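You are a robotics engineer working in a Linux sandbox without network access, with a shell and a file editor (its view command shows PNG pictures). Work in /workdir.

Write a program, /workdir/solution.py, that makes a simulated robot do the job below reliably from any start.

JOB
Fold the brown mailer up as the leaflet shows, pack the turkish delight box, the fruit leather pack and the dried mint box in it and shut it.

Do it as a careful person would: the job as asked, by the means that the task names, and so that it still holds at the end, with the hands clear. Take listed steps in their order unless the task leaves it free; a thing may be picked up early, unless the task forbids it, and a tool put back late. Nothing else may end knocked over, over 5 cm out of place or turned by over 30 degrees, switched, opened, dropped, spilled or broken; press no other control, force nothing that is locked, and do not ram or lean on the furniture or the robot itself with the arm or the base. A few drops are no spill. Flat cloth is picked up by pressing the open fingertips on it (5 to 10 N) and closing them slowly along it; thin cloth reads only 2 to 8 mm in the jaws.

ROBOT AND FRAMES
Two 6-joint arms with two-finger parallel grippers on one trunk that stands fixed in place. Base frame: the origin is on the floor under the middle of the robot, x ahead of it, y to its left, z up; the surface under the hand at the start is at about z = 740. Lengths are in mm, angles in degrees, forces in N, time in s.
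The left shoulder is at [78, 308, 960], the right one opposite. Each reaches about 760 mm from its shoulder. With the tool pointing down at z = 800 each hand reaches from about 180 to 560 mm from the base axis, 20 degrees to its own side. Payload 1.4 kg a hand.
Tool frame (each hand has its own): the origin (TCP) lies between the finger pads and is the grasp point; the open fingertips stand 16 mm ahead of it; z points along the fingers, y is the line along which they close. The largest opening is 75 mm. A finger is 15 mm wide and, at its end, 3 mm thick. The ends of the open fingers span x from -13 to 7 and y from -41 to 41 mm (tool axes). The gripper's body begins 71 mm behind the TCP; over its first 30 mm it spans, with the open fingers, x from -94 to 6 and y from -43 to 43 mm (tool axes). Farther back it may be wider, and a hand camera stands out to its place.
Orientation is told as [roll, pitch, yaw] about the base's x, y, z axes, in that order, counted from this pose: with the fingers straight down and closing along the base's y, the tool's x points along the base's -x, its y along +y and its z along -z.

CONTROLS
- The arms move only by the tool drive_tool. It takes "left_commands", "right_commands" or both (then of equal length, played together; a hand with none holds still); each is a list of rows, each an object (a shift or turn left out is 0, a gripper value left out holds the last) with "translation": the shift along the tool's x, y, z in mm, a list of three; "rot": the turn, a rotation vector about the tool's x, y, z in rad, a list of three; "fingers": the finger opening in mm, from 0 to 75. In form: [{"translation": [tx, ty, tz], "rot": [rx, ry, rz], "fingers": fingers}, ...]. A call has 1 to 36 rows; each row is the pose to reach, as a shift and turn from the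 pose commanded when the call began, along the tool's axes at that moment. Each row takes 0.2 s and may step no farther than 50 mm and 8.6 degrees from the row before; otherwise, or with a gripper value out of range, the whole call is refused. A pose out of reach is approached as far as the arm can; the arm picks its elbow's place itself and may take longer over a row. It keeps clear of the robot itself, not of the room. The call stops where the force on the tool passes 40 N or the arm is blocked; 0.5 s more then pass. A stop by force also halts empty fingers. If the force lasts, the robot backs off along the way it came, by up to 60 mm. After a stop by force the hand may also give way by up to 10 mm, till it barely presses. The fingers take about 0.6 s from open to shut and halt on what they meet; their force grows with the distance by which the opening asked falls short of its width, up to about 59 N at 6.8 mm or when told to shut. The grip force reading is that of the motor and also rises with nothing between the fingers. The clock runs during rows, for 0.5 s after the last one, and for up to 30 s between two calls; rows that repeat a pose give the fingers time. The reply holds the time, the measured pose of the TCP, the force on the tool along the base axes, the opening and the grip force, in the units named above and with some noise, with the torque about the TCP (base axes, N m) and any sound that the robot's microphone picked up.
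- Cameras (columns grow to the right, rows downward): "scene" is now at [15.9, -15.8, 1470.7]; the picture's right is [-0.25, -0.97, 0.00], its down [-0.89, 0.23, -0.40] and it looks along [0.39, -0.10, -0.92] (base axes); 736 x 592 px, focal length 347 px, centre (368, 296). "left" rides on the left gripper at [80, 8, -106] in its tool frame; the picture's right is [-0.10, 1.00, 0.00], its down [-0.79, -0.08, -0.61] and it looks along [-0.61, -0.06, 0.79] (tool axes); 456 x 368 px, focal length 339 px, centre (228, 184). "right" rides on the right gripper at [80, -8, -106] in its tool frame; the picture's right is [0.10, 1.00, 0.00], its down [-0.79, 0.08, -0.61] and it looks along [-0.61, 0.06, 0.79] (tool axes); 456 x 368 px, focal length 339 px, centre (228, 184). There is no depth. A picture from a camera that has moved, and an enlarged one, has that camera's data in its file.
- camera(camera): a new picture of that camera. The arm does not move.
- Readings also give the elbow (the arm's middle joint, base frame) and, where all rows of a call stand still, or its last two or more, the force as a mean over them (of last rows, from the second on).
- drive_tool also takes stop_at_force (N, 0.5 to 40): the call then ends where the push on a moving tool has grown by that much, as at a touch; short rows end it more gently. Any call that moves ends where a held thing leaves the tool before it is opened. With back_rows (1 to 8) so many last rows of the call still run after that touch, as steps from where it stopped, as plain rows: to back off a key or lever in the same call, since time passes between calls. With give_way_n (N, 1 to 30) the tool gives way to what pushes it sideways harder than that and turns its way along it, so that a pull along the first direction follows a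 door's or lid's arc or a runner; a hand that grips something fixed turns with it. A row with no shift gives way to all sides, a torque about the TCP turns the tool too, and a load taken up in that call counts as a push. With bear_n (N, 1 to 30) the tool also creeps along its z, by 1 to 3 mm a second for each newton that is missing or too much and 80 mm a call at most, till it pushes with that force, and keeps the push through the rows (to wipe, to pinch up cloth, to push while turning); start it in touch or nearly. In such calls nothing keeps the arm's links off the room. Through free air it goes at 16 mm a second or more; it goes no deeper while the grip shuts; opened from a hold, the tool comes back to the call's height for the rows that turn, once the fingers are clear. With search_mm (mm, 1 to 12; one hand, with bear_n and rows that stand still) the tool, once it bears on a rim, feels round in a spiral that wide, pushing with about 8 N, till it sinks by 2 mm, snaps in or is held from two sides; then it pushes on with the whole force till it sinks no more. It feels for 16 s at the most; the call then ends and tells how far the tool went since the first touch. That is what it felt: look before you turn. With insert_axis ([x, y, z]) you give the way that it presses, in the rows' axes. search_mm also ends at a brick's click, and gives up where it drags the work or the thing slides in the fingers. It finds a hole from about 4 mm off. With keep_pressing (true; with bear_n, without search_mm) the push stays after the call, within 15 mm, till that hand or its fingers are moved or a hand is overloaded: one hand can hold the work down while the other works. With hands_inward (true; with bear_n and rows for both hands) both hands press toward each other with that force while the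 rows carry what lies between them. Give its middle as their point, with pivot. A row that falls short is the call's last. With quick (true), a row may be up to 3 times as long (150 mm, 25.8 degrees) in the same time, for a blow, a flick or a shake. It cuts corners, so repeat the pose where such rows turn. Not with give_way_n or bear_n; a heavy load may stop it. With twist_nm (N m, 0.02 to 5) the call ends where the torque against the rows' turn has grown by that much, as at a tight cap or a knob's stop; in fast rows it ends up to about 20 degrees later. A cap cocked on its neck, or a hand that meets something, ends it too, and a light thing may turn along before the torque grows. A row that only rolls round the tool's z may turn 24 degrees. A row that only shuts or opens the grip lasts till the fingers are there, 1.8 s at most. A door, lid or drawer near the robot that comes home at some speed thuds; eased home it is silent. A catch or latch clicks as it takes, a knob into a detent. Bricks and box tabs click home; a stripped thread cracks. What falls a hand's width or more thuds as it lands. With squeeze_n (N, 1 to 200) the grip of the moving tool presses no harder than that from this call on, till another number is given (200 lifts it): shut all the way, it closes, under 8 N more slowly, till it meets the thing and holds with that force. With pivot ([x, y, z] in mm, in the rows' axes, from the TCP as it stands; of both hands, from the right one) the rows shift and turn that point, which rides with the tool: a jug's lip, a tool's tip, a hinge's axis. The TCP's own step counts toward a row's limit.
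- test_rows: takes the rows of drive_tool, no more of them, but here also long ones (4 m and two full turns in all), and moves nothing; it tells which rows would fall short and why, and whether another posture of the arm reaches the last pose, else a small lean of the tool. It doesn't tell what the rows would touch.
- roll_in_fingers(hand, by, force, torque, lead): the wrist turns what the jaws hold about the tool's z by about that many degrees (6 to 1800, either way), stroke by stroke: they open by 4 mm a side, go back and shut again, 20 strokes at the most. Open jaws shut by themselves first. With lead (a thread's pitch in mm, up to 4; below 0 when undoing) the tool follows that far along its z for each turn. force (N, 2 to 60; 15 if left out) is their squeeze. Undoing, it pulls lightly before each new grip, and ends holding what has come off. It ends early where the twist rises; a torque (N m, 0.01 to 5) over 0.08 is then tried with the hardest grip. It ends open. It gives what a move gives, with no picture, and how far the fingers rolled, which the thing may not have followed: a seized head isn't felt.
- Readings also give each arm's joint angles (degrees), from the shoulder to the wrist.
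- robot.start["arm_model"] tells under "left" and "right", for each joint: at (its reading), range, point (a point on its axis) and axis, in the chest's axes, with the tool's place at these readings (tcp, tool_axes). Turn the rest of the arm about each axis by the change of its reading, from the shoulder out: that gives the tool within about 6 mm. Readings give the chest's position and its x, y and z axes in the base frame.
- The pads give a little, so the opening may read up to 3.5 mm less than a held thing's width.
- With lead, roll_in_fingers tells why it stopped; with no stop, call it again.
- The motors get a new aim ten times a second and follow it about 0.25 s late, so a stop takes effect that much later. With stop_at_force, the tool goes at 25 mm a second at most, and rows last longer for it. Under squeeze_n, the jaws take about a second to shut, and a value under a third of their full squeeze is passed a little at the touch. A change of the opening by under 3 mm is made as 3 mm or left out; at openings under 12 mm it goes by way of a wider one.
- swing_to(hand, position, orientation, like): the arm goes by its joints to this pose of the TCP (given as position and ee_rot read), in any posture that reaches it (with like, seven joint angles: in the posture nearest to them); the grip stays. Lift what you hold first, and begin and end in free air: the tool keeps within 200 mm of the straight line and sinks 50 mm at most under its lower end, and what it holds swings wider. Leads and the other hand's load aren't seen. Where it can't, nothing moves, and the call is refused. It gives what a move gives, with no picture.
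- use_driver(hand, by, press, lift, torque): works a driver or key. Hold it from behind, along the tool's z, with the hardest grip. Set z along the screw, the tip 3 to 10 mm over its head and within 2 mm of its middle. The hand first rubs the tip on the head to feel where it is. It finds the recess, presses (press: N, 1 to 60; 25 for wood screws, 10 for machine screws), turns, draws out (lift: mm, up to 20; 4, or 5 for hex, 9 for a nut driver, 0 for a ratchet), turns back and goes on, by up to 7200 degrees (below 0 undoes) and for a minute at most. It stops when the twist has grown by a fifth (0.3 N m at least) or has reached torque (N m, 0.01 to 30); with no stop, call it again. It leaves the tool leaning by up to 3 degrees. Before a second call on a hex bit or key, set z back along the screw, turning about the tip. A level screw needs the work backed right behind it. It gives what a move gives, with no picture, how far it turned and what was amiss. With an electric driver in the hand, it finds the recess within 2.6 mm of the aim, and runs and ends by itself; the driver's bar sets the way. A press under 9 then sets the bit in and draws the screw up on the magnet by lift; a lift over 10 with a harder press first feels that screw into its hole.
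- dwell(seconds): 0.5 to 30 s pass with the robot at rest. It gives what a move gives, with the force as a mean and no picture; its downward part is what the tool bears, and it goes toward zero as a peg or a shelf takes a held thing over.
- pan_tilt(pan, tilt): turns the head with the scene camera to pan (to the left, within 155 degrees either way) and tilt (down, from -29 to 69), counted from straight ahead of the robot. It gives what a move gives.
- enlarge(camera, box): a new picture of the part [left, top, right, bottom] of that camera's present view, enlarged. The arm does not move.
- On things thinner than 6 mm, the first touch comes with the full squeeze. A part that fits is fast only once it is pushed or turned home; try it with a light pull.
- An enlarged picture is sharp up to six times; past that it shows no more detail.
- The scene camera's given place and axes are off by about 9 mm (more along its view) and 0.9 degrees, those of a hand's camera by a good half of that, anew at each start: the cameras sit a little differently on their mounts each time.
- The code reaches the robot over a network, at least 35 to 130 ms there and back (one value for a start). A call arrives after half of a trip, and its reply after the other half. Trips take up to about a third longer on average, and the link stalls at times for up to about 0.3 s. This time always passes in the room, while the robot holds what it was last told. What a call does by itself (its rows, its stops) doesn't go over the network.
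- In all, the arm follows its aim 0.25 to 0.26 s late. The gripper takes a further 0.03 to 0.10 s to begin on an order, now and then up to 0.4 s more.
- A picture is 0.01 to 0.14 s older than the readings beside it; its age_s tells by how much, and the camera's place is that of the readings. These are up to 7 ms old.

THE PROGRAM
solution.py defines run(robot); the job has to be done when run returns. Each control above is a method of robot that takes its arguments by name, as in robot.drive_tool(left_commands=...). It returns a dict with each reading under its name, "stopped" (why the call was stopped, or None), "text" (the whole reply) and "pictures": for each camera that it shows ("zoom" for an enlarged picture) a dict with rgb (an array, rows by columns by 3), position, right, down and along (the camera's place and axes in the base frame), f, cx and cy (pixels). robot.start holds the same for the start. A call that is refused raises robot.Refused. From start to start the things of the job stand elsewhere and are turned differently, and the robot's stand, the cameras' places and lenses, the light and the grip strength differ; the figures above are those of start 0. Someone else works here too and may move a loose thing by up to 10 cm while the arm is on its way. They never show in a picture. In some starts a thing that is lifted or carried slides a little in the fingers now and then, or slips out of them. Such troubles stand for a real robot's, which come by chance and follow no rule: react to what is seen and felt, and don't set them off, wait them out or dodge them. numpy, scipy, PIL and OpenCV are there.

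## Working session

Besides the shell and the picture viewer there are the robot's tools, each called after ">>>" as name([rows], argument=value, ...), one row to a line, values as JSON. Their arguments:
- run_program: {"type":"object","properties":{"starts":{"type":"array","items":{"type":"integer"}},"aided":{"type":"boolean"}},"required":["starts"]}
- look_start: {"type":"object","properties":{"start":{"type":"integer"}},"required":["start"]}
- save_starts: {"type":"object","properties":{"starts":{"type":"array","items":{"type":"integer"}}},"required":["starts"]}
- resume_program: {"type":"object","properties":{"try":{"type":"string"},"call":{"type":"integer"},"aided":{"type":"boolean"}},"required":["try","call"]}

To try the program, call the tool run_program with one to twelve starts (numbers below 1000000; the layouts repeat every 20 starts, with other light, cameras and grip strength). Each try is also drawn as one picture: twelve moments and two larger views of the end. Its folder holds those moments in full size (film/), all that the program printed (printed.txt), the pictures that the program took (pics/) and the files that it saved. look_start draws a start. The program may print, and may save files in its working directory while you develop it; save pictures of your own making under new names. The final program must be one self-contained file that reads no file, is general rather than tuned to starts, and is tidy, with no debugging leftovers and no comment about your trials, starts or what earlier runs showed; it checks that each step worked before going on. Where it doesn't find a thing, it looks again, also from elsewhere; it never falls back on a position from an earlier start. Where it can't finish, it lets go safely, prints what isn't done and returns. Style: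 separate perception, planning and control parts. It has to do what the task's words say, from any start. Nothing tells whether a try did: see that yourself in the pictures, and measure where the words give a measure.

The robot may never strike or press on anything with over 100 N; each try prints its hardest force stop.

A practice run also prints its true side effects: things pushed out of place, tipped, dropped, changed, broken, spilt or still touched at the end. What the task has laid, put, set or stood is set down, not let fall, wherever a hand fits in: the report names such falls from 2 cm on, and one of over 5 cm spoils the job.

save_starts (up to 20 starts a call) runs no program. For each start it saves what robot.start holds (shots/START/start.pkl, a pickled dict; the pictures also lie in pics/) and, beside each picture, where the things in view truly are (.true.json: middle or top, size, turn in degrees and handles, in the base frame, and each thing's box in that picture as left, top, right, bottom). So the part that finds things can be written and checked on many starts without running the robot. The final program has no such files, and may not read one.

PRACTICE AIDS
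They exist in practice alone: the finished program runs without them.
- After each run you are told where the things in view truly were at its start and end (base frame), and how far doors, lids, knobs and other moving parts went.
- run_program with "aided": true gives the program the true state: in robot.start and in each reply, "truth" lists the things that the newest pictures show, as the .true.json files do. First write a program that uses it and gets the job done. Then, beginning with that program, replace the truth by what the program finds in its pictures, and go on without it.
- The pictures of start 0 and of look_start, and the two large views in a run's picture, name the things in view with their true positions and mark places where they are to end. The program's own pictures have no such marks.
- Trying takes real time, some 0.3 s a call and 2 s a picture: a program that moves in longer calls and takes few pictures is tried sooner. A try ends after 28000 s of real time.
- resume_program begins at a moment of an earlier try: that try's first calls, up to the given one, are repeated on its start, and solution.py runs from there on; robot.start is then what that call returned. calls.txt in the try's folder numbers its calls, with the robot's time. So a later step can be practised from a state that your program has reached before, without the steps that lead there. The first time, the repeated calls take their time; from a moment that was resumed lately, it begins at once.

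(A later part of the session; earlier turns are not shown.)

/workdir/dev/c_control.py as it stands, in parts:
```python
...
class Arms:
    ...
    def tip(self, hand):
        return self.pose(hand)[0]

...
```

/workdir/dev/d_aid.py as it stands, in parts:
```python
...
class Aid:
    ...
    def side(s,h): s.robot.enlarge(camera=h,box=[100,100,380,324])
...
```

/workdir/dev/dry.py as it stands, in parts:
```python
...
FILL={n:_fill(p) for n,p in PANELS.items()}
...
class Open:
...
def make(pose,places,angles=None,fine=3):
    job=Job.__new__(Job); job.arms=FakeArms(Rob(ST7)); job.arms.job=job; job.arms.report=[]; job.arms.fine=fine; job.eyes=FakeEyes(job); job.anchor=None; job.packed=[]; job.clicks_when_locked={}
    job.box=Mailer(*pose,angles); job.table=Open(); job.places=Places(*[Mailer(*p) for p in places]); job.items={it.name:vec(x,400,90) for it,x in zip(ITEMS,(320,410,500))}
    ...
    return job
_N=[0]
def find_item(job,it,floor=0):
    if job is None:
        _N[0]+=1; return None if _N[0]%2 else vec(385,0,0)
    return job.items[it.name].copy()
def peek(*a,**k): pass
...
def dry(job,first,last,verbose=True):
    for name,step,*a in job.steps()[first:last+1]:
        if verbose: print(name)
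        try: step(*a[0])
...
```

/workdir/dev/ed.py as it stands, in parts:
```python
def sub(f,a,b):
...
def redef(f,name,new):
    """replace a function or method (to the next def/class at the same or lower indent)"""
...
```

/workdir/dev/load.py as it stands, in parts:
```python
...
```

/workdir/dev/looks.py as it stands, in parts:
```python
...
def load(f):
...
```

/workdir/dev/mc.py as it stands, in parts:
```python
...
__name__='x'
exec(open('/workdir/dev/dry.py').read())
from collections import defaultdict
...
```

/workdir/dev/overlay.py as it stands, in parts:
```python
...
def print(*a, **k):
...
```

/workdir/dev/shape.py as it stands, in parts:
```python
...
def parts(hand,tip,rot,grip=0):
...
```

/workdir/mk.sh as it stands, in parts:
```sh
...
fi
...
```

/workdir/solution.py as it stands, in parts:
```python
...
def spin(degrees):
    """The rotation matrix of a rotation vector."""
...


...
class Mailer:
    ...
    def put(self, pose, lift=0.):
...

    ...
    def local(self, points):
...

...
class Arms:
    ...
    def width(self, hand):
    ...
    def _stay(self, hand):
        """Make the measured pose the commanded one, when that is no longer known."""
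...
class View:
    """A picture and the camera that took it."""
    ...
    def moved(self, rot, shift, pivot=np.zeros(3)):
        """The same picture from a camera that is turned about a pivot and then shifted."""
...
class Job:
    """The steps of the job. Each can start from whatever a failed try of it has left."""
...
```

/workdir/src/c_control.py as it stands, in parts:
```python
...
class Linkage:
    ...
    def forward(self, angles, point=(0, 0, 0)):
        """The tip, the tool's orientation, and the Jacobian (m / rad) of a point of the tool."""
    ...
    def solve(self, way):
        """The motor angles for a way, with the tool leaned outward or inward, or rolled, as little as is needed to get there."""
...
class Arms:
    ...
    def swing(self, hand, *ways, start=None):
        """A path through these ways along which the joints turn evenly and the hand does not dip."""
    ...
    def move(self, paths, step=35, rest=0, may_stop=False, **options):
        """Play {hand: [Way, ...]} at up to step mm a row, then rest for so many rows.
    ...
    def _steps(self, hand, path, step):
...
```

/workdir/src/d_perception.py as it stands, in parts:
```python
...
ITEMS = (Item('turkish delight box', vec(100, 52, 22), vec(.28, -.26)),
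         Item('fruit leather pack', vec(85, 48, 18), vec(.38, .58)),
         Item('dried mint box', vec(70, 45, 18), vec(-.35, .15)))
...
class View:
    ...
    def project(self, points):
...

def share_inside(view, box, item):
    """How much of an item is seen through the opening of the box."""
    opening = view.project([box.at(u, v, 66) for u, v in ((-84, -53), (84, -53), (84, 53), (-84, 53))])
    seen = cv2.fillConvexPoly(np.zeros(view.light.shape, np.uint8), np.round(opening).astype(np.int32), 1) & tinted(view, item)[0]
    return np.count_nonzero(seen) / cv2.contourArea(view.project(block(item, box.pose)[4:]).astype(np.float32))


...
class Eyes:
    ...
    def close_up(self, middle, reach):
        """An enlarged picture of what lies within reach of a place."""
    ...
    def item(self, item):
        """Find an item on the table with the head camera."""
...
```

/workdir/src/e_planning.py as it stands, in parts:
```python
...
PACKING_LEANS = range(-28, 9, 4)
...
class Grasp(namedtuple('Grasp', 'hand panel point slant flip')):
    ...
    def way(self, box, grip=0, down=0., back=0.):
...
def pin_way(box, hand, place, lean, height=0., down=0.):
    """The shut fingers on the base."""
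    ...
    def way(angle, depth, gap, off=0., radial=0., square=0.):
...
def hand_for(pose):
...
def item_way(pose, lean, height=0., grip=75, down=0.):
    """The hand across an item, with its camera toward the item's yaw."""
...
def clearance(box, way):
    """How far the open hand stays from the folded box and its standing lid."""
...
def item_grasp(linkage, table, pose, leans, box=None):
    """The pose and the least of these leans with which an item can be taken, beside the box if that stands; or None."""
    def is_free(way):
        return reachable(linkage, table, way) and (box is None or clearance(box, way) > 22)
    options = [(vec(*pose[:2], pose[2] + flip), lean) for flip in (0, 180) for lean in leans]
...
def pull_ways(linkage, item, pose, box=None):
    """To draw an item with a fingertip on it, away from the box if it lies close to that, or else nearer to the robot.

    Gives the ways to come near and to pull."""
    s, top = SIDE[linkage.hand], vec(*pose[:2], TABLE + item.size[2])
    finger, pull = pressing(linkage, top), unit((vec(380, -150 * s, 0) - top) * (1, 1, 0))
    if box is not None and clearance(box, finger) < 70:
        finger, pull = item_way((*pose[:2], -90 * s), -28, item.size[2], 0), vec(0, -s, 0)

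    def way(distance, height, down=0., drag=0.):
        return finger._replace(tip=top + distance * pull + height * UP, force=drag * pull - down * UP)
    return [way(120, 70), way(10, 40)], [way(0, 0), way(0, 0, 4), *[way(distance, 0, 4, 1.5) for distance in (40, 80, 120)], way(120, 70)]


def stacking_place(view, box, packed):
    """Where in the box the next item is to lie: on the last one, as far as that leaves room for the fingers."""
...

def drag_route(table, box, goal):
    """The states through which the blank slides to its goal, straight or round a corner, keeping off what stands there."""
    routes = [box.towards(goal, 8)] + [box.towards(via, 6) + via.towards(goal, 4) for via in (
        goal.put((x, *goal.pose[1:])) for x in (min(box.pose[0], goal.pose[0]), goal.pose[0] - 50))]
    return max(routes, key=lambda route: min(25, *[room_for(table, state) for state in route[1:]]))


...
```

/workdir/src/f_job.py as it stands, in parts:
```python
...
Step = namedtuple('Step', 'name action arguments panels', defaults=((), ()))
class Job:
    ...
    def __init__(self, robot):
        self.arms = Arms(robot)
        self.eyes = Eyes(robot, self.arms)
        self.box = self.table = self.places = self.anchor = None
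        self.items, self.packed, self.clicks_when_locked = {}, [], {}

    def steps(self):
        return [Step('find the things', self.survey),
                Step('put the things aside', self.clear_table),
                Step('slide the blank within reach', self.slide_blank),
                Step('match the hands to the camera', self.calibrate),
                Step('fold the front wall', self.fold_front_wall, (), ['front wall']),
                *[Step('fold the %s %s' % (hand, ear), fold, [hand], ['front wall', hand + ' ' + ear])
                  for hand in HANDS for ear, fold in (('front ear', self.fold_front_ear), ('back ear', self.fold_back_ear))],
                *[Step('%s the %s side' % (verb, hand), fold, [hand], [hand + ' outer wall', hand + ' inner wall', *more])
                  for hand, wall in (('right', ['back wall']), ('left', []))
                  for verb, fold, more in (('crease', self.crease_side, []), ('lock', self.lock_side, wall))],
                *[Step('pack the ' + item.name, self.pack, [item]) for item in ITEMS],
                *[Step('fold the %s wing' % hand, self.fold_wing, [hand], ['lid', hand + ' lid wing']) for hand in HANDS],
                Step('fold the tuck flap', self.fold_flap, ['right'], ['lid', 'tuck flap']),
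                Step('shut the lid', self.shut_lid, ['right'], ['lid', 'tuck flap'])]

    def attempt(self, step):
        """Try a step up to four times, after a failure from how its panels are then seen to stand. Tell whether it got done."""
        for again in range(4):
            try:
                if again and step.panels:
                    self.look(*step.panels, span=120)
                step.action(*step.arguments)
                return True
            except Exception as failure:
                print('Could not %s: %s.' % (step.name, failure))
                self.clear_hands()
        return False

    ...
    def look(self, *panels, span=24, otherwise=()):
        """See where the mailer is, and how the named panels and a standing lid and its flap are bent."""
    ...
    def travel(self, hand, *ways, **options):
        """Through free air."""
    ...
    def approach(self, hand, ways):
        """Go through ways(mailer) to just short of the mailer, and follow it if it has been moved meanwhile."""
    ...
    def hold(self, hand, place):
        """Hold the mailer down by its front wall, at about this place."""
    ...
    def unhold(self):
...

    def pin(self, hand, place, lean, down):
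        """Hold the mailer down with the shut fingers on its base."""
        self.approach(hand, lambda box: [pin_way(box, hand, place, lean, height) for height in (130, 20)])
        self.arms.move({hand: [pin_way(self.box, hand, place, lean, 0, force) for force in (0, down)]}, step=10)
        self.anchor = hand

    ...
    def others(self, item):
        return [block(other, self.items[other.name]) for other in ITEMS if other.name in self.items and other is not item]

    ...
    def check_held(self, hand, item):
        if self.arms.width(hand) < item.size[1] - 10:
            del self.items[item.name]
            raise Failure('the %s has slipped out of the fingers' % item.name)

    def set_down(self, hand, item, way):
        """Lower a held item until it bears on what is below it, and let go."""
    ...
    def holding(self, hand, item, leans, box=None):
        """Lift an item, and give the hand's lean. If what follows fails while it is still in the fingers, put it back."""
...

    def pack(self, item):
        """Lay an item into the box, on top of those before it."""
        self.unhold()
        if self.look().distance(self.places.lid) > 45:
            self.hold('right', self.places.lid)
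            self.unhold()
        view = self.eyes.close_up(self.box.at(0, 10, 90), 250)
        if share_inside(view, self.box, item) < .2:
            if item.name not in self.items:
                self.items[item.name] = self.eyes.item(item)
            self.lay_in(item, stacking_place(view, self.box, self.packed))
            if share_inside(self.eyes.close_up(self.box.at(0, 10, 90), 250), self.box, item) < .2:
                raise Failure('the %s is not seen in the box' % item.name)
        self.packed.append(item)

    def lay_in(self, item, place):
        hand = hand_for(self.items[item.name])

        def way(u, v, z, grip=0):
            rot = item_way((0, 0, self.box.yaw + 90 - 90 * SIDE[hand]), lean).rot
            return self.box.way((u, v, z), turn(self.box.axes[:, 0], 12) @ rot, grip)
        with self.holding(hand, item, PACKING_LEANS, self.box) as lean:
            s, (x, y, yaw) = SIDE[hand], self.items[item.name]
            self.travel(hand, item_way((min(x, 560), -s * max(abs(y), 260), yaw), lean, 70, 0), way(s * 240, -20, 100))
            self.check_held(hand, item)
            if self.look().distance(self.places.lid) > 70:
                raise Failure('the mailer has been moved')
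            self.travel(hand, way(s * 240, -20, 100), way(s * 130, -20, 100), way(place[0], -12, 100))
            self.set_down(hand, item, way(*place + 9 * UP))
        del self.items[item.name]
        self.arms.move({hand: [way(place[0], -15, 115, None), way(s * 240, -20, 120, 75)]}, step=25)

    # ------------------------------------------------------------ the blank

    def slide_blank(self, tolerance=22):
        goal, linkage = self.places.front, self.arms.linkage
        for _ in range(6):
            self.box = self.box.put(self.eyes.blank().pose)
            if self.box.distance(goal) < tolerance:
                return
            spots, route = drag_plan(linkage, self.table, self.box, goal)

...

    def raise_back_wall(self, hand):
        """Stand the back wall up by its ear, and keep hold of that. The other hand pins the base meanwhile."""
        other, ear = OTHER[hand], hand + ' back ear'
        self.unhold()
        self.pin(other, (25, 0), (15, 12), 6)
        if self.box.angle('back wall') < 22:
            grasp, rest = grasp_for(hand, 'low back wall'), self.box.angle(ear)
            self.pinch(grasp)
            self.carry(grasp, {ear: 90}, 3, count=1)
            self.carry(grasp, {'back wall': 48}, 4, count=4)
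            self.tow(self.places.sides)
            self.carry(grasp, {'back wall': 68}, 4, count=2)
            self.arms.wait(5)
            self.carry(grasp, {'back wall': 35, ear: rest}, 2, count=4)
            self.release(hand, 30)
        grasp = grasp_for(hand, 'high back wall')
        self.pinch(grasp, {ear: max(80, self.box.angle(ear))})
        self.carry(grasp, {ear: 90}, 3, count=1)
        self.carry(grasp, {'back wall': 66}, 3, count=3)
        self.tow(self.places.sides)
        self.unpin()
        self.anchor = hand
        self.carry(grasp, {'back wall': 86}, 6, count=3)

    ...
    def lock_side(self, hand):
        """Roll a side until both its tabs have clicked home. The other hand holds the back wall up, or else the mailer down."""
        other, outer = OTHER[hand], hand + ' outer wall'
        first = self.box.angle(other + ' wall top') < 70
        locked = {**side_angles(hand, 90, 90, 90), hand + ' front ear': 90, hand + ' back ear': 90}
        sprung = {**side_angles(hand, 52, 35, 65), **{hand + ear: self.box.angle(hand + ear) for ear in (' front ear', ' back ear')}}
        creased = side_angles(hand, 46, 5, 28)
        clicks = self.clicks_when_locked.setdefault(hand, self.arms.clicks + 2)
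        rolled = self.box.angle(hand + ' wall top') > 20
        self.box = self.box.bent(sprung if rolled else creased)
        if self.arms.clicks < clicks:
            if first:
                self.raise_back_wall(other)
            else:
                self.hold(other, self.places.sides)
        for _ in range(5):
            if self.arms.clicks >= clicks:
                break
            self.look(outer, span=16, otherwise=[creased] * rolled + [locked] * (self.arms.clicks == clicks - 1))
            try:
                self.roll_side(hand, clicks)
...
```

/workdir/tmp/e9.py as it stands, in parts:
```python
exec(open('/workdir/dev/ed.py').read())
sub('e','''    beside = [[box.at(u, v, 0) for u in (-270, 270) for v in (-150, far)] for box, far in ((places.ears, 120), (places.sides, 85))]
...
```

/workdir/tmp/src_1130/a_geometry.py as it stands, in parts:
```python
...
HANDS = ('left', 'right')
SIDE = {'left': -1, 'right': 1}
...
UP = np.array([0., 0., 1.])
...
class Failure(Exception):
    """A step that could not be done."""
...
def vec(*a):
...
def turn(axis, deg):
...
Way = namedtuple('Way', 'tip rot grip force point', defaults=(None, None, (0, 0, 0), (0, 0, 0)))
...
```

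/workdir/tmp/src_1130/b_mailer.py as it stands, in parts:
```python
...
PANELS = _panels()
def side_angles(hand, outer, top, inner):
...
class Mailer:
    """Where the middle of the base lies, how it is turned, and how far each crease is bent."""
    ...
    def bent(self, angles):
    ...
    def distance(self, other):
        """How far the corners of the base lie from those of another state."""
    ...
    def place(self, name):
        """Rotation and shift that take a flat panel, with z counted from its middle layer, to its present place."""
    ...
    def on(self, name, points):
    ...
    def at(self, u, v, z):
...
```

```bash
cd /workdir; sed -n '1717p;1519p' runs/129_start125/solution.py; sed -n '/^def _pk/,/^def /p' dev/rolltrace.py; sed -n '/^4 /,/^5 /p' runs/129_start125/log.txt | cut -c1-260 | head; grep -h places runs/129_start*/log.txt | cut -c1-70
```

```text
            self.arms.move({self.anchor: [rest], hand: [grasp.way(self.box, down=3)]}, step=20)
        self.arms.move({hand: [lever_way(box, hand, pivot + z * UP, -1, rock, 75) for z, rock in ((0, 24), (30, 24), (70, 0))]}, step=20, squeeze_n=200)
def _pk(self, hand, tag):
    R = self.eyes.robot; box = self.box
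    names = [hand + n for n in (' outer wall', ' wall top', ' inner wall', ' front ear', ' back ear')]
    self.eyes.close_up(box.at(0, 10, 70), 200); _complete(self.eyes, box, names[:3]); T = R.true_box()
    tip, rot = self.arms.pose(hand); w = self.arms.width(hand); S = vec(SIDE[hand], 1, 1)
    f = sorted([T.local(tip + d * w / 2 * rot[:, 1]) * S for d in (-1, 1)], key=lambda p: p[0] - p[2])
    print(f'  {tag:8s}', np.round(T.pose - box.pose).astype(int), f"t{R.T['brown mailer']['tilt']}", '/'.join(f'{T.angle(n):.0f}' + '?' * ('brown mailer ' + n not in R.new) for n in names),
          'in', np.round(f[0]).astype(int), 'out', np.round(f[1]).astype(int), 'e', np.round(S * (T.axes.T @ (tip - self.arms.goal[hand].tip))).astype(int), f'w{w:.1f}', 'g', self.arms.reading[hand + '_gripper_force'], 'f', np.round(S * (T.axes.T @ self.arms.reading[hand + '_force'])).astype(int), self.arms.clicks)
_run1 = run
def run(robot):
4 fold the front wall t=227
  [122] lever_front_wall:1700<fold_front_wall:1764 [ 399.4 -116.7  -87.1] t0 err [-0.  0. -0.] 
  [130] lever_front_wall:1700<fold_front_wall:1765 [ 402.4 -115.8  -87.1] t0 err [ 0.5 -0.3  0.1] 
   STOP 136 lever_front_wall:1717<fold_front_wall:1765 stopped in row 2 (right hand): the force on the tool passed its limit at 40 N (the readings are from after the
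Could not fold the front wall: stopped in row 2 (right hand): the force on the tool passed its limit at 40 N (the readings are from after the stop); the commanded pose is now the measured one.
  [145]  [ 419.4 -114.8  -87.1] t0 F=-2? err [ 0.3  0.2 -0.2] F+0
  [150] slide_blank:1671<fold_front_wall:1763 [ 419.4 -114.8  -87.1] t0 err [ 0.2 -0.1 -0.2] 
  [161] lever_front_wall:1700<fold_front_wall:1764 [ 397.4 -103.7  -89.1] t0 F=8 err [ 0.3  0.3 -0. ] 
   STOP 167 lever_front_wall:1717<fold_front_wall:1764 stopped in row 2 (right hand): the force on the tool passed its limit at 40 N (the readings are from after the
Could not fold the front wall: stopped in row 2 (right hand): the force on the tool passed its limit at 40 N (the readings are from after the stop); the commanded pose is now the measured one.
  places [362.  80. -90.] [355.   0. -90.] [364.   0. -90.] [385.   0.
  places [ 390. -100.  -90.] [355.   0. -90.] [364.   0. -90.] [385.  
  places [362. -80. -90.] [355.   0. -90.] [364.   0. -90.] [385.   0.
  places [ 390. -100.  -90.] [355.   0. -90.] [364.   0. -90.] [385.  
  places [ 390. -100.  -90.] [355.   0. -90.] [364.   0. -90.] [385.  
  places [362. -80. -90.] [355.   0. -90.] [364.   0. -90.] [385.   0.
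  places [ 425. -120.  -90.] [372. -70. -90.] [376.   0. -90.] [385.  
  places [ 390. -100.  -90.] [355.   0. -90.] [364.   0. -90.] [385.  
  places [362. 150. -90.] [340.  90. -90.] [364.   0. -90.] [385.   0.
  places [362. -80. -90.] [372.   0. -90.] [376.   0. -90.] [385.   0.
  places [362.  80. -90.] [355.   0. -90.] [364.   0. -90.] [385.   0.
  places [362. 150. -90.] [320. -40. -92.] [364.   0. -90.] [385.   0.
```

```bash
cd /workdir; cat > tmp/e1.py <<'E'
exec(open('/workdir/dev/ed.py').read())
sub('j',"for z, rock in ((0, 24), (30, 24), (70, 0))]}, step=20, squeeze_n=200)","for z, rock in ((0, 24), (30, 24), (70, 0))]}, step=20)")
sub('j',"hand: [grasp.way(self.box, down=3)]}, step=20)\n        except","hand: [grasp.way(self.box, down=3)]}, step=8)\n        except")
sub('/dev/dry.py'[1:],"_N=[0]\n","_N=[0]\ndef share_inside(*a):\n    _N[0]+=1; return 0 if _N[0]%2 else 1\n")
sub('dev/dry.py',"""    if job is None:
        _N[0]+=1; return None if _N[0]%2 else vec(385,0,0)
""","    if job is None: return None\n")
E
python3 tmp/e1.py; python3 dev/dry.py "[(362,-80,-90),(355,0,-90),(364,0,-90),(385,0,-90)]" 13 15 2>&1 | cut -c1-200
cat > tmp/g.py <<'E'
__name__='x'
exec(open('/workdir/dev/dry.py').read())
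P=[(362,-80,-90),(355,0,-90),(364,0,-90),(385,0,-90)]
A={'front wall':90,'back wall':90,**{h+e:90 for h in HANDS for e in (' front ear',' back ear')},**side_angles('right',90,90,90),**side_angles('left',90,90,90)}
box=Mailer(385,0,-90,A); L=NOM['left']; card={k:box.on(k,FILL[k]) for k in PANELS}
for v in (-60,-20,15,40):
  for u in (-120,-140,-170,-200,-250):
    row=[]
    for yaw in (0,45,90,135):
        pose=vec(*box.at(u,v,0)[:2],yaw); plan=item_grasp(L,Open(),pose,PACKING_LEANS,box)
        if plan: ways=[item_way(*plan,h) for h in (60,30,0)]; tag=f'g{plan[0][2]:.0f}/{plan[1]}'
        else: a,b=pull_ways(L,ITEMS[2],pose,box); ways=a+b; tag='pull'
        job=make(P[3],P,A); path=job.arms.swing('left',*ways); best=99
        for w in job.arms._steps('left',path,30):
            t,r,_=L.forward(L.solve(w)); Q=np.vstack([q for k,q in parts('left',t,r,w.grip).items()]); T=cKDTree(Q)
            best=min(best,T.query(np.vstack(list(card.values())),distance_upper_bound=60)[0].min()-1.5)
        row.append(f'{tag}:{best:.0f}')
    print(u,v,*row)
E
python3 tmp/g.py
```

```text
pack the turkish delight box
   FAIL [ 186. -126.  742.] is out of reach of the right hand
pack the fruit leather pack
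   FAIL [ 186. -126.  742.] is out of reach of the right hand
pack the dried mint box
   FAIL [ 186. -126.  742.] is out of reach of the right hand
-120 -60 pull:12 pull:12 pull:12 pull:12
-140 -60 pull:31 pull:31 pull:31 pull:31
-170 -60 g180/-12:10 g225/0:24 g270/8:54 g135/-24:29
-200 -60 g180/-4:27 g225/0:52 g270/0:51 g135/-4:16
-250 -60 g180/0:51 g225/0:99 g90/0:52 g135/0:40
-120 -20 pull:12 pull:12 pull:12 pull:12
-140 -20 pull:31 pull:31 pull:31 pull:31
-170 -20 pull:32 g225/4:2 g270/8:37 g135/-28:21
-200 -20 g180/-24:31 g225/0:23 g270/0:51 g135/-16:31
-250 -20 g180/0:38 g225/0:99 g90/0:25 g135/0:38
-120 15 pull:0 pull:0 pull:0 pull:0
-140 15 pull:0 pull:0 pull:0 pull:0
-170 15 pull:1 pull:1 pull:1 pull:1
-200 15 pull:19 g225/0:8 pull:19 g135/-28:30
-250 15 g180/0:38 g225/0:55 g270/0:38 g135/-8:28
-120 40 pull:-1 pull:-1 pull:-1 pull:-1
-140 40 pull:-1 pull:-1 pull:-1 pull:-1
-170 40 pull:-0 pull:-0 pull:-0 pull:-0
-200 40 pull:19 g225/8:33 pull:19 pull:19
-250 40 g180/0:38 g225/0:99 g90/-4:24 g135/-8:22
```

```bash
cd /workdir; cat > tmp/e1.py <<'E'
exec(open('/workdir/dev/ed.py').read())
sub('e',"clearance(box, way) > 22","clearance(box, way) > 32")
sub('e',"""        finger, pull = item_way((*pose[:2], -90 * s), -28, item.size[2], 0), vec(0, -s, 0)
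""","""        finger, pull = Way(top, turn(box.axes[:, 0], 25) @ item_way((0, 0, -90 * s), -28).rot, 0), vec(0, -s, 0)
""")
E
python3 tmp/e1.py; python3 tmp/g.py; grep -h "places" runs/129_start1{20,43}/log.txt; cat tmp/it.py | head -30
```

```text
-120 -60 pull:16 pull:16 pull:16 pull:16
-140 -60 pull:33 pull:33 pull:33 pull:33
-170 -60 g180/-16:11 g225/0:24 g90/-20:40 pull:99
-200 -60 g180/-12:37 g225/0:52 g270/0:51 g135/-8:23
-250 -60 g180/0:51 g225/0:99 g90/0:52 g135/0:40
-120 -20 pull:8 pull:8 pull:8 pull:8
-140 -20 pull:28 pull:28 pull:28 pull:28
-170 -20 pull:56 pull:56 pull:56 pull:56
-200 -20 pull:99 g225/0:23 g270/0:51 g135/-20:38
-250 -20 g180/0:38 g225/0:99 g270/0:99 g135/-4:45
-120 15 pull:8 pull:8 pull:8 pull:8
-140 15 pull:26 pull:26 pull:26 pull:26
-170 15 pull:49 pull:49 pull:49 pull:49
-200 15 pull:56 g225/8:19 pull:56 pull:56
-250 15 g180/0:38 g225/0:55 g270/4:42 g135/-16:42
-120 40 pull:8 pull:8 pull:8 pull:8
-140 40 pull:18 pull:18 pull:18 pull:18
-170 40 pull:24 pull:24 pull:24 pull:24
-200 40 pull:34 pull:34 pull:34 pull:34
-250 40 g180/0:38 g225/0:99 g90/-12:38 g135/-16:34
  places [362.  80. -90.] [355.   0. -90.] [364.   0. -90.] [385.   0. -90.] [456.1 145.5  23. ] [400.6  -7.   67. ] [288.9 132.5  59. ]
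  places [362. 150. -90.] [320. -40. -92.] [364.   0. -90.] [385.   0. -90.] [346.6 323.7  23. ] [289.6 198.6  69. ] [414.2 162.2 151. ]
__name__='x'; exec(open('/workdir/tmp/room.py').read())
LL={h:Linkage(h) for h in HANDS}; rng=np.random.default_rng(0)
for k in eval(sys.argv[1]):
    tb=table(k); P=work_places(tb); b0=Mailer(*TB[k][0][2]); busy=busy_area(tb,b0,P); I={n:p+rng.normal(0,float(sys.argv[2]),3)*(1,1,.3) for n,p in TB[k][0][3].items()}; out=[]; t0=time.time()
    for _ in range(6):
            way=[it for it in ITEMS if sample(busy, cells(block(it, I[it.name]))).min()<12]
            if not way: break
            try:
                it,ps=next_aside(LL,tb,busy,I,way); L=LL[hand_for(I[it.name])]
                for n in range(4):
                    g=item_grasp(L,tb,I[it.name],ps)
                    if g: break
                    I[it.name][:2]+=120*unit(vec(380,150)-I[it.name][:2]); out.append('pull')
                p=I[it.name]=ps[g[1]]
                g2=item_grasp(L,tb,p,PACKING_LEANS); out.append(f'{it.name[0]} {len(ps)} {g[1]}->{p.astype(int)} c{sample(busy, cells(block(it,p))).min():.0f} {g2 and g2[1]}')
            except (Failure,TypeError) as f: out.append(str(f)); break
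    print(k,*out,f'{time.time()-t0:.0f}s',sep=' | ')
```

```bash
cd /workdir; sed -n '/^def follow/,/^def [a-z]/p' src/d_perception.py; cat > tmp/e1.py <<'E'
exec(open('/workdir/dev/ed.py').read())
sub('d','''def share_inside(view, box, item):
    """How much of an item is seen through the opening of the box."""
    opening = view.project([box.at(u, v, 66) for u, v in ((-84, -53), (84, -53), (84, 53), (-84, 53))])
''','''def share_inside(view, box, item, side=86):
    """How much of an item is seen through the opening of the box, taken to reach so far to either side."""
    opening = view.project([box.at(u, v, 66) for u, v in ((-side, -53), (side, -53), (side, 53), (-side, 53))])
''')
sub('e','''def drag_route(''','''def packing_way(box, hand, lean, place, grip=0):
    """The hand closing along v, and leaned away from the lid."""
    return box.way(place, turn(box.axes[:, 0], 12) @ item_way((0, 0, box.yaw + 90 - 90 * SIDE[hand]), lean).rot, grip)


def drag_route(''')
redef('j','pack','''    def pack(self, item):
        """Lay an item into the box, on top of those before it. If it has fallen on the rim, push it in."""
        self.unhold()
        for _ in range(4):
            if self.look().distance(self.places.lid) > 45:
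                self.hold('right', self.places.lid)
                self.unhold()
            view = self.eyes.close_up(self.box.at(0, 10, 90), 250)
            share = share_inside(view, self.box, item)
            if share < .12:
                self.lay_in(item, stacking_place(view, self.box, self.packed))
            elif share_inside(view, self.box, item, 115) > share + .04:
                self.push_in(hand_for(self.items[item.name]))
            else:
                self.packed.append(item)
                return
        raise Failure('the %s is not seen in the box' % item.name)
''')
redef('j','lay_in','''    def lay_in(self, item, place):
        if item in self.lost:
            self.items[item.name] = self.eyes.item(item)
        hand = hand_for(self.items[item.name])
        s = SIDE[hand]

        def way(u, v, z, grip=0):
            return packing_way(self.box, hand, lean, (u, v, z), grip)
        with self.holding(hand, item, PACKING_LEANS, self.box) as lean:
            x, y, yaw = self.items[item.name]
            self.travel(hand, item_way((min(x, 560), -s * max(abs(y), 260), yaw), lean, 70, 0), way(s * 240, -20, 100))
            self.check_held(hand, item)
            if self.look().distance(self.places.lid) > 70:
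                raise Failure('the mailer has been moved')
            self.travel(hand, way(s * 240, -20, 100), way(s * 130, -20, 100), way(place[0], -12, 100))
            self.set_down(hand, item, way(*place + 9 * UP))
        self.lost.append(item)
        self.arms.move({hand: [way(place[0], -15, 115, None), way(s * 240, -20, 120, 75)]}, step=25)

    def push_in(self, hand):
        """Sweep the shut fingers inward over a side wall."""
        def way(u, z):
            return packing_way(self.box, hand, -20, (SIDE[hand] * u, -15, z))
        self.travel(hand, way(240, 120), way(170, 74))
        self.arms.move({hand: [way(72, 74), way(90, 120), way(240, 120)]}, step=10)
''')
sub('j',"            del self.items[item.name]\n            raise","            self.lost.append(item)\n            raise")
sub('j',"self.items, self.packed, self.clicks_when_locked = {}, [], {}","self.items, self.packed, self.lost, self.clicks_when_locked = {}, [], [], {}")
sub('j',"if other.name in self.items and other is not item]","if other not in self.packed and other is not item]")
sub('j','''    def pin(self, hand, place, lean, down):
        """Hold the mailer down with the shut fingers on its base."""
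        self.approach(hand, lambda box: [pin_way(box, hand, place, lean, height) for height in (130, 20)])
''','''    def pin(self, hand, place, lean, down, tipped=False):
        """Hold the mailer down with the shut fingers on its base. If it may be tipped back, come in behind its front wall."""
        if tipped:
            self.travel(hand, *[pin_way(self.box, hand, (place[0], v), lean, height) for v, height in ((70, 150), (50, 45))], squeeze_n=200)
        else:
            self.approach(hand, lambda box: [pin_way(box, hand, place, lean, height) for height in (130, 20)])
''')
sub('j','''    def raise_back_wall(self, hand):
        """Stand the back wall up by its ear, and keep hold of that. The other hand pins the base meanwhile."""
''','''    def raise_back_wall(self, hand, again):
        """Stand the back wall up by its ear, and keep hold of that. The other hand pins the base, which the lid would tip."""
''')
sub('j','''        self.pin(other, (25, 0), (15, 12), 6)
''','''        self.pin(other, (25, 0), (15, 12), 6, tipped=again)
        if again:
            self.box = self.box.bent({'back wall': 30, ear: 75})
            self.look('back wall', ear, span=32)
''')
sub('j',"        clicks = self.clicks_when_locked.setdefault(","        again = hand in self.clicks_when_locked\n        clicks = self.clicks_when_locked.setdefault(")
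sub('j',"self.raise_back_wall(other)","self.raise_back_wall(other, again)")
sub('j','''                *[Step('%s the %s side' % (verb, hand), fold, [hand], [hand + ' outer wall', hand + ' inner wall', *more])
                  for hand, wall in (('right', ['back wall']), ('left', []))
                  for verb, fold, more in (('crease', self.crease_side, []), ('lock', self.lock_side, wall))],
''','''                Step('crease the right side', self.crease_side, ['right'], ['right outer wall', 'right inner wall']),
                Step('raise the back wall and lock the right side', self.lock_side, ['right']),
                Step('crease the left side', self.crease_side, ['left'], ['left outer wall', 'left inner wall']),
                Step('lock the left side', self.lock_side, ['left']),
''')
sub('j','up to four times','up to five times'); sub('j','for again in range(4):','for again in range(5):')
E
python3 tmp/e1.py; grep -n "Item = \|^Item\|class Item" src/*.py
```

```text
def follow(view, box, panels, span):
    """The state of the mailer near the expected one. The named panels may be bent otherwise by so many degrees."""
    names = [name for name in PANELS if name in panels]

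    def scene(x):
        return view, box.put(x[:3]).bent(dict(zip(names, x[3:])))

    def placed(doubt):
        x = search(scene, prior, (span, span, span / 3.5, *0 * ranges), 3 if span < 40 else 5, doubt)
        return polish(scene, x, x, (span, span, span / 3, *0 * ranges + .01), (9, 5), doubt)[0]

    def merit(x, doubt=()):
        return support(*scene(x), doubt) + (6 / (1 + ((x - prior)[3:] / 20) ** 2)).sum()
    prior, ranges = vec(*box.pose, *[box.angle(name) for name in names]), vec(*[panels[name] for name in names])
    doubtful = [name for name in names if panels[name] > 15]
    states = [placed(doubtful)]
    if span < 40:
        states += [prior] + [placed(names)] * (doubtful != names)
    for i, name in enumerate(names, 3):
        angles = np.arange(max(-24, prior[i] - panels[name]), min(120, prior[i] + panels[name]) + 1, 3)
        peaks = []
        for state in states:
            options = state + np.outer(angles - state[i], np.eye(len(prior))[i])
            scores = np.array([merit(option, names[i - 2:]) for option in options])
            padded = np.pad(scores, 1, constant_values=-np.inf)
            peaks += [(score, option) for score, option, peak in zip(scores, options, scores >= np.maximum(padded[:-2], padded[2:])) if peak]
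        states = [option for _, option in sorted(peaks, key=lambda peak: -peak[0])[:3]]
    return scene(max((polish(scene, x, x, (span, span, span / 3, *np.minimum(ranges / 2, 6)), (6, 4, 3))[0] for x in states), key=merit))[1]


def support(view, box, doubt=()):
src/d_perception.py:5:Item = namedtuple('Item', 'name size tint')             # the tint is counted from that of the table
```

```bash
cd /workdir; cat > tmp/e1.py <<'E'
exec(open('/workdir/dev/ed.py').read())
sub('j',"            self.lost.append(item)\n            raise","            raise")
sub('j',"        self.lost.append(item)\n","")
sub('j',"        if item in self.lost:\n            self.items[item.name] = self.eyes.item(item)\n","")
sub('j',"self.items, self.packed, self.lost, self.clicks_when_locked = {}, [], [], {}","self.items, self.packed, self.clicks_when_locked = {}, [], {}")
sub('j',"        for _ in range(4):\n            if self.look().distance(self.places.lid) > 45:","        for tries in range(4):\n            if self.look().distance(self.places.lid) > 45:")
sub('j',"            elif share_inside(view, self.box, item, 115)","            elif tries < 3 and share_inside(view, self.box, item, 115)")
E
python3 tmp/e1.py; cat > tmp/g.py <<'E'
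exec(open('/workdir/dev/load.py').read())
np.set_printoptions(precision=3)
for d in sorted(glob.glob('runs/129_*')):
    out=[]
    for f in sorted(glob.glob(d+'/look*.pkl')):
        L=pickle.load(open(f,'rb'))
        if not (L['tag'].startswith('pack:1641') or L['tag'].startswith('pinch') and 'hold' in L['tag'] and L['box'][1][3].get('left wall top',0)>70): continue
        p=dict(L['pic']); p['rgb']=cv2.imdecode(p['rgb'],1); v=View(p); v=v.moved(spin(L['turn']),L['shift'],v.place)
        b=Mailer(*L['truth'][1]); out.append(vec(*[share_inside(v,b,it,115)-share_inside(v,b,it) for it in ITEMS]))
    if out: print(d[-3:],np.max(out,0))
E
python3 tmp/g.py
cat > dev/patch.py <<'E'

SLIPS = {}
_travel0 = Job.travel
def _travel(self, hand, *ways, **o):
    f = sys._getframe(1)
    if f.f_code.co_name == 'lay_in' and len(ways) == 3 and SLIPS.get(f.f_locals['item'].name[0]):
        u = SLIPS[f.f_locals['item'].name[0]].pop(0)
        w = f.f_locals['way'](u, -17, 100); self.arms.move({hand: [w]}); print('   SLIP made at', u)
        self.arms.move({hand: [w._replace(grip=70)]}, rest=3); self.arms.move({hand: [w]}, rest=3)
        self.eyes.close_up(self.box.at(0, 10, 60), 250); R = self.eyes.robot; t = R.T[f.f_locals['item'].name]
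        print('   lies at', self.box.local(t['centre']), {k: v for k, v in t.items() if k in ('yaw', 'tilt', 'size')})
    _travel0(self, hand, *ways, **o)
Job.travel = _travel
_run2 = run
_dec0 = _dec
def run(robot):
    t = robot.start['time_s']
    for key, slips in PLAN.items():
        if abs(t - key) < 2: SLIPS.update(slips)
    if abs(t - TIPPED) < 2:
        attempt0 = Job.attempt
        def attempt(self, step):
            if step.action.__name__ == 'lock_side' and step.arguments == ['right']:
                self.clicks_when_locked = {'right': 2}; self.box = self.box.put((364, 0, -90)).bent({'back wall': 66, 'left back ear': 90})
                for h in HANDS:
                    self.arms._stay(h); self.arms.goal[h] = Way(*self.arms.pose(h), self.arms.width(h), np.zeros(3), np.zeros(3))
            return attempt0(self, step)
        Job.attempt = attempt
    _run2(robot)
E
AWAY=1 ./mk.sh 0 19 vision 1 129_start120:13:19 129_start122:13:19 129_start125:13:19 129_start121:15:19 129_start134:15:19 129_start138:17:19 129_start143:10:12 129_start126:4:5 129_start131:10:11; sed -n '326,336p' runs/129_start143/calls.txt; grep -c . solution.py
```

```text
120 [0. 0. 0.]
121 [0.004 0.039 0.001]
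122 [0. 0. 0.]
125 [0. 0. 0.]
126 [0. 0. 0.]
127 [0. 0. 0.]
130 [0. 0. 0.]
131 [0. 0. 0.]
134 [0.    0.    0.005]
137 [0. 0. 0.]
138 [0. 0. 0.]
resume runs/129_start120 call 394 (t=1016.3)
resume runs/129_start122 call 411 (t=1046.2)
resume runs/129_start125 call 384 (t=963.0)
resume runs/129_start121 call 455 (t=1075.4)
resume runs/129_start134 call 471 (t=1203.3)
resume runs/129_start138 call 571 (t=1414.1)
resume runs/129_start143 call 290 (t=734.7)
resume runs/129_start126 call 165 (t=346.3)
resume runs/129_start131 call 279 (t=679.1)
326 823.1 s drive_tool
327 823.1 s enlarge
328 850.8 s enlarge
329 850.9 s enlarge
330 856.0 s drive_tool
331 856.8 s swing_to
332 858.0 s drive_tool
333 858.0 s enlarge
334 864.2 s enlarge
335 871.7 s pan_tilt
336 871.8 s camera
1915
```

```bash
cd /workdir; python3 -c "
import json
for t in json.load(open('shots/0/pics/000_scene.true.json'))['things']:
    if 'mint' in t['name']: print(t)"; cat >> dev/patch.py <<'E'
TIPPED = 823.1
PLAN = {1016.3: {'t': [-75], 'f': [-135], 'd': [-40]}, 1046.2: {'t': [-30], 'f': [-100], 'd': [-75]}, 963.0: {'t': [-110], 'f': [-60], 'd': [-165]}}
E
AWAY=1 ./mk.sh 0 19 vision 1 129_start120:13:19 129_start122:13:19 129_start125:13:19 129_start121:15:19 129_start134:15:19 129_start138:17:19 129_start143:10:12 129_start126:4:5 129_start131:10:11 >/dev/null
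```

```text
{'name': 'dried mint box', 'centre': [286.0, 123.0, 749.0], 'size': [70.0, 45.0, 18.0], 'yaw': -118.0, 'tilt': 0, 'foot_top_z': [740.0, 758.0], 'box': [264, 317, 303, 346]}
```

>>> resume_program(try="runs/129_start120", call=394, aided=true)

```text
start 120: the program ran to its end; ended at 1447 s after 179 calls; force stops 0; side effects: turkish delight box was let fall 5 cm into its place; dried mint box was let fall 4 cm into its place; picture: runs/130_start120/film.png
truly, at the start (base frame, mm): brown mailer middle [317.0, -238.0, 741.0], turned -83.0 degrees; turkish delight box middle [453.0, 137.0, 751.0], turned -158.0 degrees; brown mailer inside top [321.0, -238.0, 743.0], turned -83.0 degrees; fruit leather pack middle [398.0, -13.0, 749.0], turned 68.0 degrees; dried mint box middle [286.0, 123.0, 749.0], turned -118.0 degrees; brown mailer front wall middle [229.0, -248.0, 741.0], turned to 0.0 degrees (shut 90.0, open 0.0); brown mailer back wall middle [406.0, -228.0, 741.0], turned to -0.0 degrees (shut 90.0, open 0.0); brown mailer right outer wall middle [332.0, -363.0, 741.0], turned to -0.0 degrees (shut 90.0, open 0.0); brown mailer right front ear middle [244.0, -363.0, 741.0], turned to -0.0 degrees (shut 90.0, open 0.0); brown mailer left outer wall middle [302.0, -113.0, 741.0], turned to -0.0 degrees (shut 90.0, open 0.0); brown mailer left front ear middle [217.0, -134.0, 741.0], turned to -0.0 degrees (shut 90.0, open 0.0); brown mailer right back ear middle [418.0, -342.0, 741.0], turned to 0.0 degrees (shut 90.0, open 0.0); brown mailer right wall top middle [336.0, -399.0, 741.0], turned to 0.0 degrees (shut 90.0, open 0.0); brown mailer left back ear middle [391.0, -114.0, 741.0], turned to 0.0 degrees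 (shut 90.0, open 0.0); brown mailer left wall top middle [298.0, -77.0, 741.0], turned to 0.0 degrees (shut 90.0, open 0.0); brown mailer lid middle [492.0, -218.0, 741.0], turned to -0.0 degrees (shut 90.0, open 0.0)
truly, at the end (base frame, mm): brown mailer middle [364.0, -17.0, 741.0], turned -88.0 degrees; turkish delight box middle [357.0, 14.0, 754.0], turned -88.0 degrees; brown mailer inside top [368.0, -17.0, 743.0], turned -88.0 degrees; fruit leather pack middle [367.0, 20.0, 774.0], turned 92.0 degrees; dried mint box middle [320.0, 26.0, 786.0], turned 92.0 degrees; brown mailer right lid wing middle [425.0, -121.0, 862.0], turned to 1.2 degrees (shut 90.0, open 0.0); brown mailer left lid wing middle [419.0, 91.0, 862.0], turned to 1.0 degrees (shut 90.0, open 0.0); brown mailer right wall top middle [367.0, -107.0, 807.0], turned to 78.7 degrees (shut 90.0, open 0.0); brown mailer tuck flap middle [424.0, -15.0, 945.0], turned to 1.2 degrees (shut 90.0, open 0.0); brown mailer right outer wall middle [367.0, -110.0, 774.0], turned to 89.7 degrees (shut 90.0, open 0.0); brown mailer right inner wall middle [367.0, -103.0, 776.0], turned to 100.5 degrees (shut 90.0, open 0.0); brown mailer left wall top middle [362.0, 73.0, 807.0], turned to 85.4 degrees (shut 90.0, open 0.0); brown mailer lid middle [423.0, -15.0, 861.0], turned to -0.5 degrees (shut 90.0, open 0.0)
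truly, parts that move: brown mailer front wall turns from 90 (shut) to 0 (open) degrees: 0 at the start, 0 to 148 on the way, 89.4 at the end; brown mailer back wall turns from 90 (shut) to 0 (open) degrees: -0 at the start, -10.7 to 89.4 on the way, 89.4 at the end; brown mailer right outer wall turns from 90 (shut) to 0 (open) degrees: -0 at the start, -0 to 90.5 on the way, 89.7 at the end; brown mailer right front ear turns from 90 (shut) to 0 (open) degrees: -0 at the start, -27.3 to 138.3 on the way, 89.5 at the end; brown mailer left outer wall turns from 90 (shut) to 0 (open) degrees: -0 at the start, -5.2 to 90.5 on the way, 89.6 at the end; brown mailer left front ear turns from 90 (shut) to 0 (open) degrees: -0 at the start, -27.3 to 138.7 on the way, 89.5 at the end; brown mailer right back ear turns from 90 (shut) to 0 (open) degrees: 0 at the start, 0 to 124 on the way, 89.5 at the end; brown mailer right wall top turns from 90 (shut) to 0 (open) degrees: 0 at the start, -0.1 to 80.3 on the way, 78.7 at the end
Could not pack the turkish delight box: the turkish delight box has slipped out of the fingers.
Could not pack the fruit leather pack: the fruit leather pack has slipped out of the fingers.
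Could not pack the dried mint box: the dried mint box has slipped out of the fingers.
Could not pack the dried mint box: the dried mint box is not in view.
Could not pack the dried mint box: the dried mint box is not in view.
Could not pack the dried mint box: the dried mint box is not in view.
Could not pack the dried mint box: the dried mint box is not in view.
```

>>> resume_program(try="runs/129_start122", call=411, aided=true)

```text
start 122: the program ran to its end; ended at 1979 s after 331 calls; force stops 1, the hardest at 40 N; side effects: gift lokum was dropped, not set down; turkish delight box was let fall 9 cm into its place; picture: runs/131_start122/film.png
truly, at the start (base frame, mm): brown mailer middle [331.0, -126.0, 741.0], turned -108.0 degrees; turkish delight box middle [601.0, 68.0, 751.0], turned -82.0 degrees; brown mailer inside top [335.0, -127.0, 743.0], turned -108.0 degrees; fruit leather pack middle [485.0, 133.0, 749.0], turned -136.0 degrees; dried mint box middle [359.0, 171.0, 749.0], turned -12.0 degrees; brown mailer back wall middle [416.0, -153.0, 741.0], turned to -0.0 degrees (shut 90.0, open 0.0); brown mailer right back ear middle [380.0, -262.0, 741.0], turned to 0.0 degrees (shut 90.0, open 0.0); brown mailer right outer wall middle [293.0, -246.0, 741.0], turned to -0.0 degrees (shut 90.0, open 0.0); brown mailer left inner wall middle [392.0, 62.0, 741.0], turned to 0.0 degrees (shut 90.0, open 0.0); brown mailer front wall middle [247.0, -98.0, 741.0], turned to 0.0 degrees (shut 90.0, open 0.0); brown mailer lid middle [499.0, -180.0, 741.0], turned to -0.0 degrees (shut 90.0, open 0.0); brown mailer right wall top middle [282.0, -280.0, 741.0], turned to 0.0 degrees (shut 90.0, open 0.0); brown mailer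 left back ear middle [450.0, -43.0, 741.0], turned to 0.0 degrees (shut 90.0, open 0.0); brown mailer left outer wall middle [370.0, -6.0, 741.0], turned to -0.0 degrees (shut 90.0, open 0.0); brown mailer right front ear middle [213.0, -208.0, 741.0], turned to -0.0 degrees (shut 90.0, open 0.0); brown mailer left wall top middle [381.0, 28.0, 741.0], turned to 0.0 degrees (shut 90.0, open 0.0)
truly, at the end (base frame, mm): brown mailer middle [477.0, -86.0, 741.0], turned -51.0 degrees; turkish delight box middle [442.0, -72.0, 754.0], turned 126.0 degrees; fruit leather pack middle [479.0, -43.0, 763.0], turned 126.0 degrees; dried mint box middle [423.0, -70.0, 774.0], turned 128.0 degrees; brown mailer tuck flap middle [446.0, -111.0, 887.0], turned to 68.1 degrees (shut 90.0, open 0.0); brown mailer right wall top middle [533.0, -157.0, 807.0], turned to 78.6 degrees (shut 90.0, open 0.0); brown mailer front wall middle [433.0, -122.0, 774.0], turned to 90.1 degrees (shut 90.0, open 0.0); brown mailer lid middle [494.0, -73.0, 850.0], turned to 35.8 degrees (shut 90.0, open 0.0)
truly, parts that move: brown mailer back wall turns from 90 (shut) to 0 (open) degrees: -0 at the start, -11.5 to 91.2 on the way, 91.1 at the end; brown mailer right back ear turns from 90 (shut) to 0 (open) degrees: 0 at the start, 0 to 123.4 on the way, 89.5 at the end; brown mailer right outer wall turns from 90 (shut) to 0 (open) degrees: -0 at the start, -2.7 to 90.4 on the way, 89.7 at the end; brown mailer left inner wall turns from 90 (shut) to 0 (open) degrees: 0 at the start, 0 to 122.9 on the way, 99.1 at the end; brown mailer front wall turns from 90 (shut) to 0 (open) degrees: 0 at the start, 0 to 143.2 on the way, 90.1 at the end; brown mailer lid turns from 90 (shut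) to 0 (open) degrees: -0 at the start, -21.1 to 60.4 on the way, 35.8 at the end; brown mailer right wall top turns from 90 (shut) to 0 (open) degrees: 0 at the start, 0 to 80.2 on the way, 78.6 at the end; brown mailer left back ear turns from 90 (shut) to 0 (open) degrees: 0 at the start, 0 to 124.8 on the way, 89.5 at the end
Could not pack the turkish delight box: the turkish delight box has slipped out of the fingers.
Could not pack the fruit leather pack: the fruit leather pack has slipped out of the fingers.
Could not pack the dried mint box: the dried mint box has slipped out of the fingers.
Could not shut the lid: the lid stands at 34 degrees.
Could not shut the lid: the lid stands at 28 degrees.
Could not shut the lid: the mailer does not keep its place.
Could not shut the lid: [ 541. -235.  888.] is out of reach of the right hand.
The right hand is held up: [ 542. -235.  953.] is out of reach of the right hand.
The right hand is held up: [ 537. -238. 1015.] is out of reach of the right hand.
Could not shut the lid: [ 529. -245.  888.] is out of reach of the right hand.
The right hand is held up: [ 529. -245.  950.] is out of reach of the right hand.
The right hand is held up: [ 524. -249. 1011.] is out of reach of the right hand.
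```

>>> resume_program(try="runs/129_start143", call=290, aided=true)

```text
start 143: the program ran to its end; ended at 1063 s after 148 calls; force stops 0; side effects: parcel front is still touched; picture: runs/132_start143/film.png
truly, at the start (base frame, mm): brown mailer middle [266.0, -143.0, 741.0], turned -72.0 degrees; turkish delight box middle [329.0, 318.0, 751.0], turned -157.0 degrees; brown mailer inside top [270.0, -142.0, 743.0], turned -72.0 degrees; fruit leather pack middle [278.0, 196.0, 749.0], turned 72.0 degrees; dried mint box middle [401.0, 159.0, 749.0], turned 147.0 degrees; brown mailer left outer wall middle [228.0, -23.0, 741.0], turned to -0.0 degrees (shut 90.0, open 0.0); brown mailer left back ear middle [314.0, -7.0, 741.0], turned to 0.0 degrees (shut 90.0, open 0.0); brown mailer left wall top middle [217.0, 11.0, 741.0], turned to 0.0 degrees (shut 90.0, open 0.0); brown mailer back wall middle [351.0, -116.0, 741.0], turned to -0.0 degrees (shut 90.0, open 0.0); brown mailer left inner wall middle [206.0, 44.0, 741.0], turned to 0.0 degrees (shut 90.0, open 0.0); brown mailer front wall middle [182.0, -171.0, 741.0], turned to 0.0 degrees (shut 90.0, open 0.0); brown mailer left lid wing middle [402.0, 12.0, 741.0], turned to 0.0 degrees (shut 90.0, open 0.0); brown mailer lid middle [434.0, -89.0, 741.0], turned to -0.0 degrees (shut 90.0, open 0.0); brown mailer right back ear middle [385.0, -226.0, 741.0], turned to 0.0 degrees (shut 90.0, open 0.0); brown mailer right outer wall middle [305.0, -263.0, 741.0], turned to -0.0 degrees (shut 90.0, open 0.0); brown mailer right front ear middle [218.0, -280.0, 741.0], turned to -0.0 degrees (shut 90.0, open 0.0)
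truly, at the end (base frame, mm): brown mailer middle [358.0, -7.0, 742.0], turned -92.0 degrees; turkish delight box middle [406.0, 487.0, 751.0], turned 119.0 degrees; brown mailer inside top [362.0, -7.0, 743.0], turned -92.0 degrees; fruit leather pack middle [493.0, 393.0, 749.0], turned 89.0 degrees; dried mint box middle [315.0, 471.0, 749.0], turned 119.0 degrees; brown mailer front wall middle [302.0, -5.0, 774.0], turned to 90.2 degrees (shut 90.0, open 0.0); brown mailer right wall top middle [355.0, -97.0, 807.0], turned to 88.2 degrees (shut 90.0, open 0.0); brown mailer right inner wall middle [355.0, -93.0, 775.0], turned to 91.2 degrees (shut 90.0, open 0.0); brown mailer right outer wall middle [355.0, -100.0, 774.0], turned to 89.6 degrees (shut 90.0, open 0.0); brown mailer back wall middle [415.0, -8.0, 774.0], turned to 89.3 degrees (shut 90.0, open 0.0); brown mailer right lid wing middle [414.0, -114.0, 862.0], turned to 1.1 degrees (shut 90.0, open 0.0); brown mailer lid middle [417.0, -8.0, 861.0], turned to -1.4 degrees (shut 90.0, open 0.0); brown mailer left inner wall middle [361.0, 80.0, 776.0], turned to 100.1 degrees (shut 90.0, open 0.0); brown mailer left wall top middle [361.0, 84.0, 807.0], turned to 79.1 degrees (shut 90.0, open 0.0); brown mailer left outer wall middle [361.0, 87.0, 774.0], turned to 89.7 degrees (shut 90.0, open 0.0); brown mailer left back ear middle [393.0, 83.0, 773.0], turned to 89.5 degrees (shut 90.0, open 0.0)
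truly, parts that move: brown mailer left outer wall turns from 90 (shut) to 0 (open) degrees: -0 at the start, -5.3 to 90.5 on the way, 89.7 at the end; brown mailer left back ear turns from 90 (shut) to 0 (open) degrees: 0 at the start, 0 to 123.1 on the way, 89.5 at the end; brown mailer left wall top turns from 90 (shut) to 0 (open) degrees: 0 at the start, 0 to 80.5 on the way, 79.1 at the end; brown mailer back wall turns from 90 (shut) to 0 (open) degrees: -0 at the start, -4.1 to 89.3 on the way, 89.3 at the end; brown mailer left inner wall turns from 90 (shut) to 0 (open) degrees: 0 at the start, 0 to 123.7 on the way, 100.1 at the end; brown mailer front wall turns from 90 (shut) to 0 (open) degrees: 0 at the start, 0 to 146 on the way, 90.2 at the end; brown mailer left lid wing turns from 90 (shut) to 0 (open) degrees: 0 at the start, 0 to 1.4 on the way, 1.3 at the end; brown mailer lid turns from 90 (shut) to 0 (open) degrees: -0 at the start, -1.8 to 3 on the way, -1.4 at the end
REACHED 12 t=1062
```

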